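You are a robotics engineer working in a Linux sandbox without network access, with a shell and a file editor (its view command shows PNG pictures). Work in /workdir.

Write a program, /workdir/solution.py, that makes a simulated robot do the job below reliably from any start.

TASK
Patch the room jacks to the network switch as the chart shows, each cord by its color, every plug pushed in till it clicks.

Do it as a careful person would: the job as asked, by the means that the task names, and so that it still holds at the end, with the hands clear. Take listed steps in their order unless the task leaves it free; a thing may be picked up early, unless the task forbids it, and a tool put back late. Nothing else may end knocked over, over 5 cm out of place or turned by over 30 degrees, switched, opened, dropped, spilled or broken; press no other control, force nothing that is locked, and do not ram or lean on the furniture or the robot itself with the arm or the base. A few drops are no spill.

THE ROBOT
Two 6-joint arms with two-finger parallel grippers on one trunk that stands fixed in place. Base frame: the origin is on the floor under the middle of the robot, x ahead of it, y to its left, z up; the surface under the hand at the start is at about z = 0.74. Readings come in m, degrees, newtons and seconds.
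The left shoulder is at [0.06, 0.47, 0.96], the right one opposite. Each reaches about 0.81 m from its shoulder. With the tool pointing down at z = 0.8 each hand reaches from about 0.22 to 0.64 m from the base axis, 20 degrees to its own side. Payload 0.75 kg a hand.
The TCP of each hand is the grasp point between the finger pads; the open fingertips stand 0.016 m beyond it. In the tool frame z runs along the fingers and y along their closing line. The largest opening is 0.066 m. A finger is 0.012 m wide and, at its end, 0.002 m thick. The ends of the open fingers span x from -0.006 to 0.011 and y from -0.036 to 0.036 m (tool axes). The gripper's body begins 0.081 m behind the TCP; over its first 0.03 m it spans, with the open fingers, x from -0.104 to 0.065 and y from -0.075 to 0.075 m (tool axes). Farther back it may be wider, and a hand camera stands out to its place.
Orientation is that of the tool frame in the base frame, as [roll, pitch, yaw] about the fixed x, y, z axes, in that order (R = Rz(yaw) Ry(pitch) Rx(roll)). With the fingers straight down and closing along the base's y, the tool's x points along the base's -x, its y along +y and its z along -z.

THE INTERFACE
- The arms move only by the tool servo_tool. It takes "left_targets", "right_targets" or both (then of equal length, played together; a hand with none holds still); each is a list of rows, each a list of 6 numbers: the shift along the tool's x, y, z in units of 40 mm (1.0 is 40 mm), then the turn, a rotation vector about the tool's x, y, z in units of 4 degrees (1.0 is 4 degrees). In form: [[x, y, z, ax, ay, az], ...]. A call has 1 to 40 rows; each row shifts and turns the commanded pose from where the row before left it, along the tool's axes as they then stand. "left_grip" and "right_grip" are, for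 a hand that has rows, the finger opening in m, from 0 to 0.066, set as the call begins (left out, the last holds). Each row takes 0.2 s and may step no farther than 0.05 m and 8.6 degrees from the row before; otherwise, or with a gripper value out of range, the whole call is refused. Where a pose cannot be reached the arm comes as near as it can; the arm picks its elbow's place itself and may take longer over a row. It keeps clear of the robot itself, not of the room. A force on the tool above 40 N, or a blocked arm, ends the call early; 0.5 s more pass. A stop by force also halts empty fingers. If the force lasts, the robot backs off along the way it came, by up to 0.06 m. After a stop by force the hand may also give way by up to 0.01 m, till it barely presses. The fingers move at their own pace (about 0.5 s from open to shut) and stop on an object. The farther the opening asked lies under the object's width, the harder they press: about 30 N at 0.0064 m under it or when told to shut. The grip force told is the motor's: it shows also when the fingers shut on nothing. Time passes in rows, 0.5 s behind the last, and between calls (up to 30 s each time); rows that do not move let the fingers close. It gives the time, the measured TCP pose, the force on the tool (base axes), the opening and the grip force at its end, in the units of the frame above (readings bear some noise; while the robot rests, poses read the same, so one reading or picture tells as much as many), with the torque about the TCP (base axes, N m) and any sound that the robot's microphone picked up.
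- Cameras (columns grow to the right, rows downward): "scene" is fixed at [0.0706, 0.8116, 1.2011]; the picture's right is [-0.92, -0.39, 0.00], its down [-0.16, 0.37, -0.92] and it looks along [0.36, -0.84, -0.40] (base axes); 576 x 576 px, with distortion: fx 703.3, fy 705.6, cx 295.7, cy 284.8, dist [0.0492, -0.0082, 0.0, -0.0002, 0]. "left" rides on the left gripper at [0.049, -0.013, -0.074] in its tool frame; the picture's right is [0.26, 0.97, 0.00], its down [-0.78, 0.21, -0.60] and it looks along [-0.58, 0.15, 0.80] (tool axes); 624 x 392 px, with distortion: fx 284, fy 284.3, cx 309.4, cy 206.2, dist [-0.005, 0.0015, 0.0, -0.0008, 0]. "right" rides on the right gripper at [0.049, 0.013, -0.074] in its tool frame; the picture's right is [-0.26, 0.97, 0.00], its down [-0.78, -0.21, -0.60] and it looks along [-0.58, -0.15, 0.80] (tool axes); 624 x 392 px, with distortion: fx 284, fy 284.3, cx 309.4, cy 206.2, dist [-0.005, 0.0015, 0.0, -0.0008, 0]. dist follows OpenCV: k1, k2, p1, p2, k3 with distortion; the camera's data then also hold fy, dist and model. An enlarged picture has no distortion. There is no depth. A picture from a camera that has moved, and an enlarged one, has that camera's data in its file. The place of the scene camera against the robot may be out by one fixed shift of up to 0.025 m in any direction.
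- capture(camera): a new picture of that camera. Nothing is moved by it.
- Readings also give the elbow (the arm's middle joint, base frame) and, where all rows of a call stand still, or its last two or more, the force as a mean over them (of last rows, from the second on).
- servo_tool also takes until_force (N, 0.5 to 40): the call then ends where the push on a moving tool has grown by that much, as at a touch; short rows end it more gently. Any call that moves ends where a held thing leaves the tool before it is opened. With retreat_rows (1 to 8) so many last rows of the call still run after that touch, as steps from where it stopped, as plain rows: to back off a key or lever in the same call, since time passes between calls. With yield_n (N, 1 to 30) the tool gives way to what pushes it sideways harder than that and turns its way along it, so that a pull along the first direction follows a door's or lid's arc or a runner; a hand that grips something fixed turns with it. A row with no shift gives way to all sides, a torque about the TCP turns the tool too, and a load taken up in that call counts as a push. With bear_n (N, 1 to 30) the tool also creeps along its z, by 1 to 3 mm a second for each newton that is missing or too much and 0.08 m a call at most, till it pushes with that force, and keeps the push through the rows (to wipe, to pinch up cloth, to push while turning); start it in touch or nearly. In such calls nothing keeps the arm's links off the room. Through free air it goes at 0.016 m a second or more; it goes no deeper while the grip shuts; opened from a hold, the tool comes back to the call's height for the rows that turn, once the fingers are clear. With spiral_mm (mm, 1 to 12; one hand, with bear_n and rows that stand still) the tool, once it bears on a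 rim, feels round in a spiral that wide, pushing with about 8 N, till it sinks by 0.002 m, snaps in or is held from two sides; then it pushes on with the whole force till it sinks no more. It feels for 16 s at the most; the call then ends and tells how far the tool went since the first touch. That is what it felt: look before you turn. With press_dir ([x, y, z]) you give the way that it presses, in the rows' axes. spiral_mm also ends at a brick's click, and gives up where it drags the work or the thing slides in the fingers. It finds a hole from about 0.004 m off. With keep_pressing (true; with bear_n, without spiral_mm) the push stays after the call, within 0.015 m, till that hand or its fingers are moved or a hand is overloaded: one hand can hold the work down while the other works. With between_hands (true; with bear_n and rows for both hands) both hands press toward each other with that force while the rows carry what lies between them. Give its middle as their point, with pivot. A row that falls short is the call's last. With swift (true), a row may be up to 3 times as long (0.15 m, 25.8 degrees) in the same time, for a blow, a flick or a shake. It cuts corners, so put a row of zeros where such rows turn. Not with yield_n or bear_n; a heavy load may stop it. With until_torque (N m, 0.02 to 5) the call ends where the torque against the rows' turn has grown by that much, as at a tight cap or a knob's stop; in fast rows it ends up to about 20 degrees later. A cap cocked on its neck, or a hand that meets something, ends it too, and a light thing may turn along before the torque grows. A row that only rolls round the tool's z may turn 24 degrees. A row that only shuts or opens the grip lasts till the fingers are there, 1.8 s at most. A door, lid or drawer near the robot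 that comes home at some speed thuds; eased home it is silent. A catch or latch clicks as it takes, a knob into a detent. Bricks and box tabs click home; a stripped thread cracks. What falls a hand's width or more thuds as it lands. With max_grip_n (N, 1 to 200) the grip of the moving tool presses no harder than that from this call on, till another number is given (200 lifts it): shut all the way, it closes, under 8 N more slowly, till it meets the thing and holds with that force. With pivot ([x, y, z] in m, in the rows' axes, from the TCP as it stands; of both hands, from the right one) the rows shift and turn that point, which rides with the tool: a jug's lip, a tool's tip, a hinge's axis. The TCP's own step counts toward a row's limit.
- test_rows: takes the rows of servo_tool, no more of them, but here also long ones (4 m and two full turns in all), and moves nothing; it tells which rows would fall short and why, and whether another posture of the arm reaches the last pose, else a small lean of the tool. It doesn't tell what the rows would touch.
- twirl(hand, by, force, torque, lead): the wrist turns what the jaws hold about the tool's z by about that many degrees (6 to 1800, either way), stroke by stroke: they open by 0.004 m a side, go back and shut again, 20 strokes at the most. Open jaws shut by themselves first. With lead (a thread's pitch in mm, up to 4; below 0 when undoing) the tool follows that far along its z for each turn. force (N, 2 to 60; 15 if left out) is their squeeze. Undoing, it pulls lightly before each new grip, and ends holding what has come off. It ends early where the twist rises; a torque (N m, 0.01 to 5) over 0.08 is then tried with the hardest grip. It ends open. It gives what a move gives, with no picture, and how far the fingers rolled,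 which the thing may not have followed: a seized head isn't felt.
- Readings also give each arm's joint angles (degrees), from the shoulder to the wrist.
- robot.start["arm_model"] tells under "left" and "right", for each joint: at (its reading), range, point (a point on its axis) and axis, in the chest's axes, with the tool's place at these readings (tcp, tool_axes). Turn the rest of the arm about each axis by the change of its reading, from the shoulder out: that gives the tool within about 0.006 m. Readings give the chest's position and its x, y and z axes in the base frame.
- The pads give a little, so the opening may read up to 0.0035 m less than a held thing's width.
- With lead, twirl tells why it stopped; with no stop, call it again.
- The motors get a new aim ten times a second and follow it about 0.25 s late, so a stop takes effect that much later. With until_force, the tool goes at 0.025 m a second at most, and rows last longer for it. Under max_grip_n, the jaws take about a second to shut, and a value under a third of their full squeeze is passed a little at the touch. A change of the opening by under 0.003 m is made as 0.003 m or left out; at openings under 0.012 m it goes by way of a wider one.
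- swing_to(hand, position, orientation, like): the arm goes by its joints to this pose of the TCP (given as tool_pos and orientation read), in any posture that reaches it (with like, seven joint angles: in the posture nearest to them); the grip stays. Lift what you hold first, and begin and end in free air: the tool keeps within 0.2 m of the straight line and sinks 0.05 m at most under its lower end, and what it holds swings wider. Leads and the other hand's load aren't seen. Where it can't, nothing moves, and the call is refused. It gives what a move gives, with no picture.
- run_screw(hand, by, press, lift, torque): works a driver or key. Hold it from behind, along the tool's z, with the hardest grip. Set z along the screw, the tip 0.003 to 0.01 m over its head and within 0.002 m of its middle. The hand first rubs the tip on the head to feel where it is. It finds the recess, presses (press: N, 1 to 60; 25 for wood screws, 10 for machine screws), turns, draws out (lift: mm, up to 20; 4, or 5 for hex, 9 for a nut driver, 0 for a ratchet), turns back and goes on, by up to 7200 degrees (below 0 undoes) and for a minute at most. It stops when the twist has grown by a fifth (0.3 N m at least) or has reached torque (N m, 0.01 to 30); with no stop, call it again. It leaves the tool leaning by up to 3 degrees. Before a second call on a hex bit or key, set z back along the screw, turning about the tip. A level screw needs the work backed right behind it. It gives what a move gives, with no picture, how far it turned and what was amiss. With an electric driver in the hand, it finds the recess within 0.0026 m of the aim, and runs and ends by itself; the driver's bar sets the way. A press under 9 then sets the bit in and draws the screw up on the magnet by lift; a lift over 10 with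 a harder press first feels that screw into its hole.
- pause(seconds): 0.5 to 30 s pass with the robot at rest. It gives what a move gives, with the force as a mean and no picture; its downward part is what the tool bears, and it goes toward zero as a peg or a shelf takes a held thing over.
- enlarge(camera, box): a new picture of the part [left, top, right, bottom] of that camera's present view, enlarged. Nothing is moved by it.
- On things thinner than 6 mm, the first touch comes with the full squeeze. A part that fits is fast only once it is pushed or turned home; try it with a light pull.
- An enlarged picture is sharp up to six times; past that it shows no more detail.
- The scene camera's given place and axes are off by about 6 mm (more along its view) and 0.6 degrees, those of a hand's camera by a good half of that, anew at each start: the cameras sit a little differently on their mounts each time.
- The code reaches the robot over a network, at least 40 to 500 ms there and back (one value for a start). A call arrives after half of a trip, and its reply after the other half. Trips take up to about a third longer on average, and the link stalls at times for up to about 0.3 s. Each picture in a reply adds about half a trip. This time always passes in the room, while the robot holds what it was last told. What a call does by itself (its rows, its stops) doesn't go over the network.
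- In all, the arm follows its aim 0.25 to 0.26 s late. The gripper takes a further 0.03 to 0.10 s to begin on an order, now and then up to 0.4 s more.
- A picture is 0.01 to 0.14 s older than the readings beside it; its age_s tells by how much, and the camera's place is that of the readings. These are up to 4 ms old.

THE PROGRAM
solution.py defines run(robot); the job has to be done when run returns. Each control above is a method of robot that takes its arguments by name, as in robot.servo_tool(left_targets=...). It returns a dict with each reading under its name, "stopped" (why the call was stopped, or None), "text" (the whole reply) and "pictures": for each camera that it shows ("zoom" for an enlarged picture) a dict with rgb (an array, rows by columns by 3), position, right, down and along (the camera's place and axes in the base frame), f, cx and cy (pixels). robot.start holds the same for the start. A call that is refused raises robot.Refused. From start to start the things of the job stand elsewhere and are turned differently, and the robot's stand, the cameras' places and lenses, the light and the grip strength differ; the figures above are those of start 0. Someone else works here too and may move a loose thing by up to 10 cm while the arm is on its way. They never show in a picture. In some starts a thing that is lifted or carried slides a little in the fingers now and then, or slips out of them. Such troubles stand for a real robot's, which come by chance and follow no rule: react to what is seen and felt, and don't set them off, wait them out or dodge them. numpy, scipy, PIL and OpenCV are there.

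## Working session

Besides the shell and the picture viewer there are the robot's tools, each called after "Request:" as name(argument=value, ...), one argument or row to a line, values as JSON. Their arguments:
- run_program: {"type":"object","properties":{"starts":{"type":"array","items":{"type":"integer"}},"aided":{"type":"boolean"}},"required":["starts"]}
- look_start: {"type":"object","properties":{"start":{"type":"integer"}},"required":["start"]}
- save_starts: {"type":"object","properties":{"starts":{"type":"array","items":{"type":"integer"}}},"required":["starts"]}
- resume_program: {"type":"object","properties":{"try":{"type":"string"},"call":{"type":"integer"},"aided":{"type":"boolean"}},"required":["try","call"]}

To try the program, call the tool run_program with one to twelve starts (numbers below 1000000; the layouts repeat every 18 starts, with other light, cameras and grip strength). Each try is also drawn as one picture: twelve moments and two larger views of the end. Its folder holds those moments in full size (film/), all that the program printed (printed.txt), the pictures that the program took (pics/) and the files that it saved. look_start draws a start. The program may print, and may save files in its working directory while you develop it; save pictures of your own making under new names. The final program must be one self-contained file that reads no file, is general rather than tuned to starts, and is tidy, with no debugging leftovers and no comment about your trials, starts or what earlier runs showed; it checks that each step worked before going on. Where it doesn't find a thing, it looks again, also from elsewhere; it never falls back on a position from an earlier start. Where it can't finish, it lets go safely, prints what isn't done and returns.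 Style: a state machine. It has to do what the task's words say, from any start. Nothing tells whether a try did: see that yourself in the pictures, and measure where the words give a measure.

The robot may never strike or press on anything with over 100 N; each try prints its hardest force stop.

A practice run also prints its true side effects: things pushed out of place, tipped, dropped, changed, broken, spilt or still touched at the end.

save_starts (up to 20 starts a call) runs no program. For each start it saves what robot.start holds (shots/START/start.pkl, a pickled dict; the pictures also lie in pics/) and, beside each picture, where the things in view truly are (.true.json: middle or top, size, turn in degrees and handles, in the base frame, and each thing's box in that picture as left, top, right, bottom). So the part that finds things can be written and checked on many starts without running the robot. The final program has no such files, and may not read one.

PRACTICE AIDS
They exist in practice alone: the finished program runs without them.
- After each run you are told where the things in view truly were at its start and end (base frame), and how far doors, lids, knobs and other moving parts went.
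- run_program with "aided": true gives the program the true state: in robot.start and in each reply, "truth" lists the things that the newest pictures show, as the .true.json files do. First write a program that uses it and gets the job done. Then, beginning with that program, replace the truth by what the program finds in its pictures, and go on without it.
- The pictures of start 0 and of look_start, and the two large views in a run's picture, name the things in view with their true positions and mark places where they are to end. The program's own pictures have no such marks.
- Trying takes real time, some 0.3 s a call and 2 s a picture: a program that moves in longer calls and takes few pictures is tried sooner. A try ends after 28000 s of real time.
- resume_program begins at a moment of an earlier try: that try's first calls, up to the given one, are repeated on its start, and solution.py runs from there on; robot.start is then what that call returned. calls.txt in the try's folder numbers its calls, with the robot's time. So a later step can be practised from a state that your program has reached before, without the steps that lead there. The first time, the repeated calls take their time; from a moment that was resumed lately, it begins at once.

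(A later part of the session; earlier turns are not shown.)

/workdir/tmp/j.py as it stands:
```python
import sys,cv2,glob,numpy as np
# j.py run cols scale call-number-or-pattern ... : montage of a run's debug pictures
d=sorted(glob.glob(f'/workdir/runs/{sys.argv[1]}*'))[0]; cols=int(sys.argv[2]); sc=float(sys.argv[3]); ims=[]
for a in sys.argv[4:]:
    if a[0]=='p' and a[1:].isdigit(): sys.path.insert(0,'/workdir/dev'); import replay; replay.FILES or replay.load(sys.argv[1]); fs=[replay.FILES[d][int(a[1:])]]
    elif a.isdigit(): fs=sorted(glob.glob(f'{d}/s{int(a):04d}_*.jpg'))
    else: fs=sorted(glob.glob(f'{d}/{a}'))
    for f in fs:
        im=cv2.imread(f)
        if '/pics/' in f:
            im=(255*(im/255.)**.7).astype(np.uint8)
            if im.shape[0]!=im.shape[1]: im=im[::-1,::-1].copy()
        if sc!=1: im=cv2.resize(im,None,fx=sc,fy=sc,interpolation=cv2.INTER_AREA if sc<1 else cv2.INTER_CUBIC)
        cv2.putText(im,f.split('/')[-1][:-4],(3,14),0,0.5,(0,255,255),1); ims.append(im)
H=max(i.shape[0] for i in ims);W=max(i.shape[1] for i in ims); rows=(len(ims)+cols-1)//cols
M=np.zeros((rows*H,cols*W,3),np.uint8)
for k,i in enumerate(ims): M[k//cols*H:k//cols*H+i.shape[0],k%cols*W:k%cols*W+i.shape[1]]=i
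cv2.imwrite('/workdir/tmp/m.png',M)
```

```bash
cd /workdir && ls runs/022_start0 | head -20; ls tmp/keep22; cat tmp/u5.py; sed -n 1,170p runs/022_start0/log.txt | cut -c1-190
```

```text
calls.txt
film
film.png
log.txt
pics
printed.txt
s0024_scan.jpg
s0025_plug.jpg
s0026_plug.jpg
s0027_plug.jpg
s0028_plug.jpg
s0030_scan.jpg
s0031_plug.jpg
s0032_plug.jpg
s0034_scan.jpg
s0035_plug.jpg
s0036_plug.jpg
s0037_plug.jpg
s0038_plug.jpg
s0042_sight.jpg
146_left.png
log.txt
from u4 import *
from scipy.optimize import least_squares
def feats(a,q):
    T=a.forward(q); r=np.array([np.cos(q[0]),np.sin(q[0]),0]); el,wr,tc=levers(a,q)
    J=jac(a,T is None or q) if False else None
    hand=np.array([T[:3,2]@np.cross(ax,[0,0,1.])*-1 for ax in axes(a,q)[3:5]])
    return np.array([0,0.45*el+0.3*wr+0.25*tc,0.55*(wr-el)+0.45*(tc-el),hand[0],hand[1],0])
def axes(a,q):
    F=turn_z(q[0])@turn_y(q[1]+q[2]); return [np.array([0,0,1.]),turn_z(q[0])[:,1],turn_z(q[0])[:,1],F[:,2],(F@turn_z(q[3]))[:,1],a.forward(q)[:3,2]]
def prep(a,R):
    for r in R:
        r['g']=feats(a,r['w']); r['Ji']=np.linalg.inv(r['J']); p=a.forward(r['w'])[:3,3]
        r['A']=np.block([[np.eye(3),-np.array([[0,-p[2]+.9,p[1]],[p[2]-.9,0,-p[0]+.35],[-p[1],p[0]-.35,0]])],[np.zeros((3,3)),np.eye(3)]])
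def sim(th,R):
    off=th[:6]*spread(1,1); s0=th[6:12]; s1=th[12:18]; p0=th[18:24]; p1=th[24:30]; creep=th[30]
    res=[]
    for k,r in enumerate(R):
        c=r['c']+r['Ji']@r['A']@off; g=r['g']; mid=c-(s0+s1*g)*DEG; play=abs(p0+p1*abs(g))*DEG
        if k%12==0: q=r['q'].copy() if k==0 else None
        if k%12==0: q=r['w']-np.sign(r['c']-r['w']-1.5*JOINT_SAG)*0.5*DEG*0+0; q=mid-np.clip(mid-r['q'],-play,play)
        else:
            q=q+(mid-q)*creep*(r['t']-R[k-1]['t']); q=mid-np.clip(mid-q,-play,play)
        res.append(r['J']@(r['q']-q)/spread(1,1))
    return np.array(res)
if __name__=='__main__':
  for run in ('023_start1','023_start2','023_start3','023_start4'):
    for name,(a,R) in data(run).items():
        prep(a,R); ok=np.arange(len(R))%12!=0
        th0=np.r_[np.zeros(6),np.zeros(6),[0,-3,2,0,0,0],[.16,.5,.3,.15,.2,.12],[0,1.7,.5,0,0,0],0.0]
        sd=np.r_[[1,1,1,.2,.2,.2],[.03,1,1,.03,.1,.03],[1e-3,5,5,1,1,1e-3],np.ones(6)*.3,[1e-3,2,2,.3,.3,1e-3],.1]
        f=lambda th: np.r_[(sim(th,R)[ok]/[.4,.4,.4,.15,.15,.15]).ravel(),(th-th0)/sd]
        th=least_squares(f,th0,loss='soft_l1',x_scale=sd,max_nfev=12).x; E=sim(th,R); dE=np.diff(E,axis=0)[(np.arange(1,len(R))%12>1)]
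        print(run,name,'off',th[:6],'s0',th[6:12],'s1',th[13:17],'\n     p0',th[18:24],'p1',th[25:29],'creep %.3f'%th[30],'\n     sd',E[ok].std(0),'dsd/1.41',dE.std(0)/1.41)
[0] STATE find_panel
[1]    travel right miss [-2.4  0.5 -1.3] lag [ 0.66 -0.59 -0.27 -1.08  0.64  0.99] [11.  2.  3.]
[2]    travel left miss [0.7 1.8 0.6] lag [-0.2   0.63  0.52 -0.08 -0.62 -0.41] [ 1. -2.  6.]
[3]    panel? 5 0 [462.8 116.9 791.7  -2.7  -0.5   1.7] 0.83 [1 1 1 1 1 1 1 1 1 1 1]
[3]    panel? 6 0 [462.8 116.9 791.7  -2.7  -0.5   1.7] 0.83 [1 1 1 1 1 1 1 1 1 1 1]
[3]    calib misfit left [-2.  -6.  -0.1 -2.   0.6  1.7]
[3] STATE calibrate
[4]    travel left miss [ 1.8  0.2 -0.8] lag [-0.21  0.21 -0.22 -0.77 -0.09  0.18] [-3. 13. -0.]
[5]    panel? 5 0 [460.8 127.4 790.1  -0.2  -0.2   1.6] 0.84 [1 1 1 1 1 1 1 1 1 1 1]
[5]    panel? 6 0 [460.8 127.4 790.1  -0.2  -0.2   1.6] 0.84 [1 1 1 1 1 1 1 1 1 1 1]
[5]    calib misfit left [-0.8 -0.1  0.3 -0.1  0.2  0.2]
[6]    travel left miss [0.6 1.  0.4] lag [ 0.16  0.56  0.61 -0.54 -0.5   0.3 ] [ 1. -2.  6.]
[7]   panel left [ 0.1  0.4 -0.8  0.5  0.1  0.1] 0.95 284
[7]    calib misfit left [ 0.1  0.4 -0.3  0.5 -0.1 -0. ]
[8]    travel left miss [-0.1 -0.2 -0. ] lag [ 0.46 -1.19  0.34 -0.81  0.12  0.94] [11. -9. -4.]
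[9]   panel left [ 1.5  2.  -0.7  0.4 -0.  -0.2] 0.96 469
[9]    calib misfit left [ 0.5 -2.6  0.1  0.3 -0.2 -0.2]
[10]    travel left miss [0.8 0.3 0. ] lag [-0.18  0.48 -0.19 -0.07 -0.06 -0.25] [-8. 14. -0.]
[11]   panel left [-0.2  0.4  0.5  0.  -0.2  0. ] 0.93 454
[11]    calib misfit left [-0.2 -0.5  0.1 -0.1  0.2  0. ]
[12]    travel left miss [ 0.7  1.3 -2.9] lag [-0.18 -1.78 -0.03 -0.49 -0.37  0.17] [ 4. -6. -6.]
[13]    travel left miss [-1.2  0.   0.3] lag [-0.02 -0.57 -0.82  0.35  0.65 -0.19] [ 3. -1. -7.]
[14]    travel right miss [-0.1 -0.9 -0.4] lag [ 0.1   0.87 -1.08  0.17  0.27 -0.3 ] [ -6. -28.  -2.]
[15]    panel? 6 0 [467.8 107.8 779.4  -0.2   1.3  -2.8] 0.91 [1 1 1 1 1 1 1 1 1 1 1]
[15]    panel? 5 0 [467.8 107.8 779.4  -0.2   1.3  -2.8] 0.91 [1 1 1 1 1 1 1 1 1 1 1]
[15]    calib misfit right [  3.    8.7 -11.9  -2.3  -1.3  -2.5]
[16]    travel right miss [ 0.2 -2.2 -7.1] lag [-0.16 -2.21  0.89  0.45 -0.7  -0.27] [14. 30. -2.]
[17]   panel right [ 0.9  1.9  0.3 -0.6 -2.7 -0.3] 0.97 267
[17]    calib misfit right [-3.3 -3.2 -1.9 -0.7  2.6 -0.1]
[18]    travel right miss [-1.  -1.3 -4.4] lag [-0.25 -1.61  0.36  0.34 -0.12 -0.47] [10. 18. -3.]
[19]   panel right [ 1.6 -0.7  1.6  0.6 -1.6  0. ] 0.93 394
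[19]    calib misfit right [-1.7  1.1 -3.  -0.4  1.6  0.1]
[20]    travel right miss [ 0.4 -0.3  0.5] lag [ 0.11  0.86 -0.84  0.17  0.48  0.04] [-11. -25.  -1.]
[21]   panel right [ 1.2  2.4  2.6 -0.6 -2.5 -0.2] 0.93 218
[21]    calib misfit right [-4.2 -1.7 -0.1  0.7  2.5 -0.4]
[21] PANEL [458.6 124.4 790.    0.    0.   -0. ]
[21] STATE read_chart
[21] STATE survey
[22]    travel right miss [-1.  -1.1 -4.1] lag [ 0.09 -1.57 -1.25  0.13  0.58 -0.5 ] [ 0. -2. -8.]
[23]    travel right miss [-0.4 -0.8 -4.4] lag [ 0.04  1.35 -2.75  0.31  1.48 -0.43] [ -7. -20.  -7.]
[24]   panel right [-8.   0.2 -2.4 -0.3 -1.   0.7] 0.96 388
[24]    calib misfit right [-11.4  -1.2  -1.7  -0.3   0.9   0.8]
[25]   plug red [-64.3  87.5 -37.1   5.2   2.3 -52.1] 0.96 0.85
[26]   plug red [-102.    67.   -35.1    1.     0.4  -51.5] 0.88 0.85
[27]   plug green [-33.9 -96.  -38.8   2.6   1.7  61.1] 0.93 0.99
[28]   plug green [-75.6 -74.6 -36.9   1.1   3.   61.6] 0.85 0.92
[29]    travel right miss [ 0.6 -1.1 -3.1] lag [-0.28 -1.65  0.1   0.57  0.46 -0.3 ] [12. 27.  4.]
[30]   panel right [-1.7  2.   1.7  0.7 -2.6  0.4] 0.93 329
[30]    calib misfit right [-10.3  -0.4  -6.6   0.2   2.7   0.4]
[31]   plug blue [-164.1  -58.9  -26.8    2.    -2.7  114.3] 0.87 0.89
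[32]   plug yellow [-170.    13.8  -25.8   -2.4    0.9  -80.4] 0.9 0.83
[33]    travel right miss [-1.4  0.1 -0. ] lag [-0.03  0.87 -0.98  0.61  0.43  0.08] [ -7. -28.  -8.]
[34]   panel right [ 3.2 -0.7 -1.7  0.2 -1.   0.3] 0.9 523
[34]    calib misfit right [-0.7  2.4 -6.3 -0.   1.   0.3]
[35]   plug blue [-164.2  -59.4  -29.3    1.7   -2.8  114.4] 0.93 0.8
[36]   plug blue [-206.8  -83.4  -27.     2.6   -2.2  111.6] 0.96 0.86
[37]   plug yellow [-170.1   13.1  -28.1   -5.7   -0.2  -80.8] 0.9 0.78
[38]   plug yellow [-217.1    2.9  -25.2   -3.1    0.3  -85.7] 0.94 0.91
[38] STATE choose
[38] PLAN left red [-62.7  90.6 -37.1   0.    2.3 -52. ] jack 1 grasp [  0. -18.   0.] rest None 3.1
[38] STATE take
[39]    travel right miss [-1.5 -0.2  4.4] lag [ 0.67 -0.26 -0.97 -1.02  0.58  0.71] [ 2.  1. -7.]
[40]    travel left miss [ 0.2 -0.3 -0.4] lag [-0.18  0.35  0.61 -0.04 -0.33  0.09] [ 2. -1.  6.]
[42]   sight plug [ 3.2  1.  -4.6 -0.3 -2.8 -1. ] 0.87 0.96
[43]    travel left miss [ 0.1 -0.1  1.1] lag [ 0.05  0.6  -0.14 -1.5  -0.17  1.56] [-5.  6.  5.]
[43]    settle [ 0.1 -0.1  1.1] miss [ 0.22  0.2  -0.03 -1.4   0.08  1.46] lag [ 0.05  0.6  -0.14 -1.5  -0.17  1.56]
[45]   sight plug [ 0.  -0.3 -0.8 -0.6  0.3 -0. ] 0.9 0.96
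[46]    travel left miss [-1.3  1.  -0.4] lag [ 0.06  0.64 -0.36 -1.72 -0.08  1.99] [-8.  6.  6.]
[46]    settle [-1.3  1.  -0.4] miss [ 0.23  0.11 -0.25 -1.62  0.14  1.89] lag [ 0.06  0.64 -0.36 -1.72 -0.08  1.99]
[47]    settle [ 0.6 -1.3 -0.2] miss [ 0.07 -0.14  0.14  0.43  0.18 -0.68] lag [ 0.18  0.5  -0.22 -0.64  0.05  0.55]
[48]    settle [-0.3  0.8 -1.2] miss [-0.09 -0.16 -0.    0.06 -0.05 -0.02] lag [ 0.09 -1.22  0.46 -0.76 -0.07  0.8 ]
[49]    settle [-0.5  0.3 -1.2] miss [ 0.01 -0.13 -0.14  0.32  0.28 -0.29] lag [-0.1  -1.35  0.33 -0.46  0.22  0.52]
[51]   sight plug [ 1.2  0.3 -0.5 -0.9 -0.8 -0.1] 0.87 0.96
[51]   before closing [ 1.6 -0.5  0.  -0.   0.7 -0.1] [ 6.  -3.2 -7.6]
[52]   closed 0.0129 [ 8.   -4.88 -1.86]
[52] STATE carry
[54]   held [ 1.1  0.1  0.8  0.2 -0.3 -0.5] 0.84
[55]    travel left miss [-0.   0.5  0.4] lag [ 0.41  0.59  0.53 -0.33 -0.42  0.35] [ 2. -3.  6.]
[56]   panel left [ 4.  -0.6 -0.9  0.1  0.5  0.4] 0.94 67
[56]    calib misfit left [ 2.9  1.1 -1.   0.2 -0.5  0.3]
[56] STATE aim
[57]    travel left miss [ 0.2  0.8 -0.7] lag [ 0.24  0.55 -0.29 -0.38  0.15  0.44] [-11.   7.   2.]
[59]   held [ 1.8  0.2  0.3  1.  -0.7 -0.6] 0.86
[60]    travel left miss [ 0.1 -0.5 -0.4] lag [ 0.39  0.44 -0.14 -0.37 -0.04  0.51] [-12.   7.   2.]
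[62]   jack [-1.  -0.2  0.5  0.2 -0.4 -0.3] 0.96 137
[63]    travel left miss [-0.2  0.7 -0.2] lag [ 0.33  0.49 -0.23 -0.07 -0.12  0.46] [-10.   6.   2.]
[65]   jack [-0.  -0.1 -0.2 -0.1  0.   0. ] 0.77 95
[66]   held [ 1.7  0.1  0.4  0.2 -0.7 -0.6] 0.86
[66] STATE push
[67]    travel left miss [0.1 1.4 0.3] lag [ 0.24  0.64 -0.46 -0.37  0.15  0.58] [-11.   7.   2.]
[67]   tip -5 [-4.9  1.4  0.3  0.  -0.2  0.2] [-11.   7.   2.] False
[68]    travel left miss [0.8 0.9 0.3] lag [ 0.32  0.63 -0.43 -0.83  0.12  0.87] [-11.   7.   2.]
[68]   tip -2 [-1.1  1.   0.3  0.1 -0.3  0.2] [-11.   7.   2.] False
[69]    travel left miss [1.1 0.4 0.3] lag [ 0.35  0.58 -0.35 -0.79  0.09  0.86] [-13.   6.   4.]
[69]   tip 1 [ 2.1  0.4  0.4  0.1 -0.3  0.2] [-13.   6.   4.] False
[70]    travel left miss [ 0.2 -0.1  0.3] lag [ 0.43  0.67 -0.5  -0.73  0.22  0.89] [-15.   8.   5.]
[70]   tip 3 [ 3.3 -0.   0.4  0.  -0.3  0.2] [-15.   8.   5.] False
[71]   tip 3 N [ 3.9  0.2  0.5  0.1  0.1 -0. ] [-13.   5.   6.] False
[72]   tip 6 N [ 6.4  0.   0.4 -0.1  0.1  0.1] [-16.   6.   3.] False
[73]   tip 9 N [ 7.6 -0.   0.6 -0.   0.  -0.2] [-19.   4.   5.] False
[74]   tip 12 N [ 9.5 -0.1  0.3  0.1  0.1  0.1] [-26.   8.   5.] False
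[75]   !! ['heard: snap']
[75]   tip 15 N [12.1  0.3  0.6  0.1  0.  -0.4] [-25.   5.   3.] True
[75] STATE release
[78]    travel left miss [ 0.3  1.2 -1.6] lag [-0.32 -1.73  0.52 -0.16  0.13  0.32] [13. -7. -7.]
[78] STATE survey
[79]    travel left miss [ 0.2  0.2 -0.7] lag [-0.24 -1.59 -0.5  -0.51  0.24  0.4 ] [  0.   1. -10.]
[80]    travel left miss [-0.4  0.9 -1.1] lag [ 0.06  0.64 -0.74 -0.65  0.15  0.42] [-6. 13. -5.]
[81]   panel left [-1.3  0.4 -0.5  0.1 -0.6  0. ] 0.9 457
[81]    calib misfit left [-3.7  0.6 -1.1  0.2  0.6 -0. ]
[82]   plug red [-80.3  51.8 -42.1   3.2  -1.1 -36.8] 0.96 0.93
[83]   plug green [-29.9 -94.5 -40.   -1.1   0.4  60.8] 0.92 0.92
[84]   plug green [-71.8 -72.6 -40.2  -3.    0.8  61.7] 0.96 0.85
[85]    travel left miss [ 1.4  0.5 -0.6] lag [ 0.29  0.45 -0.34 -0.44  0.06  0.3 ] [-9. 13. -5.]
[86]   panel left [ 0.4  1.  -0.2 -0.   0.6 -0.3] 0.85 415
[86]    calib misfit left [ 2.2 -2.2  1.4 -0.1 -0.6 -0.3]
[87]   plug blue [-163.5  -60.1  -43.4    0.6    0.3  114.5] 0.88 0.85
[88]   plug yellow [-170.    13.   -41.2    0.4   -0.   -80.4] 0.87 0.91
[89]    travel left miss [-0.5  0.8 -1.3] lag [ 0.09 -1.51  0.21 -0.58 -0.12  0.23] [  8. -15.   3.]
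[90]   panel left [-0.2  0.5 -0.1  0.2 -0.8  0.1] 0.87 543
[90]    calib misfit left [-2.9  1.2 -3.4  0.3  0.8  0.1]
[91]   plug blue [-203.2  -86.7  -46.    -6.3   -9.5  112.6] 0.77 0.83
[92]   plug yellow [-216.8    3.   -38.8    1.2   -1.   -85.7] 0.88 0.89
[92] STATE choose
[92] PLAN left green [-29.7 -94.6 -40.    0.    0.4  60.8] jack 7 grasp [-24.   0.   0.] rest [-96.  -60.  -43.6   0.    0.   60.8] 16.7
[92] STATE take
[93]    travel left miss [ 2.9  2.  -3.8] lag [ 0.15  0.01  0.85 -0.7  -0.51  0.36] [ 1. -4.  5.]
[95]   sight plug [-1.  -1.6 -0.1  0.1 -0.5  0.3] 0.95 1.0
[96]    travel left miss [4.1 0.7 1.8] lag [ 0.06  0.18  0.23 -0.18 -1.01 -0.06] [-10.  15.   5.]
[96]    settle [4.1 0.7 1.8] miss [-0.27 -0.16  0.69 -0.28 -0.63  0.04] lag [ 0.06  0.18  0.23 -0.18 -1.01 -0.06]
[97]    settle [ 1.8 -1.2  0.6] miss [-0.02 -0.19  0.4  -0.38 -0.01  0.35] lag [-0.12 -1.25  0.87 -0.44 -0.77  0.27]
[98]    settle [ 0.4  0.7 -2.3] miss [-0.07 -0.19 -0.15 -0.2   0.35  0.19] lag [-0.17 -1.45  0.72 -0.49 -0.42  0.32]
[99]    settle [ 0.6 -0.5 -0.6] miss [-0.03 -0.13  0.08 -0.09  0.2   0.12] lag [-0.2  -1.58 -0.08 -0.51 -0.36  0.37]
[101]   sight plug [ 0.1  0.5 -0.5 -0.1  0.5 -0.2] 0.96 1.0
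[102]    travel left miss [ 4.1  1.2 -0. ] lag [ 0.07 -0.04  0.25 -0.74 -0.79  0.6 ] [-11.  13.   7.]
[102]    settle [ 4.1  1.2 -0. ] miss [-0.26 -0.27  0.47 -0.64 -0.24  0.5 ] lag [ 0.07 -0.04  0.25 -0.74 -0.79  0.6 ]
[103]    settle [ 3.3 -0.1  0.3] miss [-0.27 -0.26  0.56  0.05 -0.14 -0.24] lag [-0.37 -1.32  1.03 -0.43 -0.83  0.17]
[104]    settle [ 0.4 -0.9 -0.3] miss [ 0.1  -0.16  0.16 -0.49  0.07  0.24] lag [-0.27 -1.48  1.19 -0.94 -0.71  0.5 ]
[106]   sight plug [-1.  -2.2 -0.1 -0.2 -0.3 -1.2] 0.92 1.0
[106]   before closing [-0.3  0.8 -0.2  0.2 -0.3 -1. ] [ 11.7 -16.3  -2.2]
[107]   closed 0.0078 [ 6.44 -8.68 -0.43]
[107] STATE lay_down
[108]    travel left miss [2.6 1.  1.9] lag [ 0.14  0.34  0.03 -0.08 -1.12 -0.05] [-7. 12.  6.]
[108]    settle [2.6 1.  1.9] miss [-0.18  0.12  0.25 -0.18 -0.58  0.05] lag [ 0.14  0.34  0.03 -0.08 -1.12 -0.05]
[109]    settle [ 3.3 -1.3  1.5] miss [-0.15 -0.05  0.24 -1.04  0.24  0.88] lag [-0.25  0.3   0.71 -1.05 -0.65  0.81]
[111]    travel left miss [ 1.2  3.  -4.8] lag [-0.31 -2.13  0.71 -0.69 -0.07  0.5 ] [  8. -12.  -9.]
[111] STATE survey
[112]    travel left miss [ 1.2  3.5 -3. ] lag [ 0.14 -1.79 -0.4  -0.42 -0.24  0.33] [ -1.   1. -10.]
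[113]    travel left miss [ 0.2  0.3 -0.5] lag [ 0.44 -1.57 -0.74 -0.76  0.43  0.9 ] [-0. -1. -9.]
[114]   panel left [ 0.6 -0.2  0.9  0.2 -0.4  0.1] 0.89 456
[114]    calib misfit left [-0.6  1.1 -0.   0.2  0.4  0. ]
[115]   plug red [-80.3  51.5 -41.1   3.4  -1.3 -36.9] 0.98 0.93
[116]   plug green [-94.4 -57.9 -39.5   1.4   5.9  62.2] 0.97 0.94
[117]   plug green [-69.8 -72.4 -40.7  -1.2   2.8  44.6] 0.95 0.93
[118]    travel left miss [ 0.7 -0.1  0.9] lag [ 0.35  0.35 -0.33 -0.55  0.17  0.31] [-9. 13. -5.]
[119]   panel left [ 1.   0.6  1.1  0.   0.4 -0.1] 0.85 413
[119]    calib misfit left [ 2.1 -1.3  2.1 -0.1 -0.4 -0.1]
[120]   plug blue [-163.1  -59.9  -42.1    0.6   -0.1  114.6] 0.87 0.85
[121]   plug yellow [-169.6   13.1  -39.9    0.5   -0.4  -80.5] 0.91 0.9
[122]    travel left miss [ 0.4 -1.2 -0.7] lag [ 0.2  -2.05  1.   -0.79 -0.6   0.21] [  8. -15.   3.]
[123]   panel left [-0.4  0.7  0.5  0.2 -1.   0.2] 0.88 549
[123]    calib misfit left [-3.9  1.5 -3.8  0.3  1.   0.2]
[124]   plug blue [-206.3  -83.1  -37.8   -0.    -0.5  111.6] 0.94 0.92
[125]   plug yellow [-216.5    3.1  -38.8    0.9    1.1  -85.3] 0.85 0.89
[125] STATE choose
[125] PLAN left green [-93.9 -58.3 -39.5   0.    5.9  62.2] jack 7 grasp [  0. -18.   0.] rest None 4.0
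[125] STATE take
[126]    travel left miss [ 1.9  0.4 -2.4] lag [ 0.15 -0.12  0.85 -0.31 -0.33  0.27] [ 1. -4.  5.]
[128]   sight plug [-0.  -2.2 -0.2 -0.8  0.6 -0.3] 0.94 0.99
[129]    travel left miss [2.3 1.8 1.1] lag [ 0.1   0.17  0.6  -0.67 -0.38  0.56] [ 2. -4.  4.]
```

```bash
cd /workdir && python3 tmp/j.py 022 2 1 24 81 42 51 54 62 65 66 && ls runs/022_start0/film | head -20
```

```text
00_0s.png
01_259s.png
02_939s.png
03_2165s.png
04_3276s.png
05_4946s.png
06_7867s.png
07_9668s.png
08_11877s.png
09_14587s.png
10_17914s.png
11_21600s.png
```

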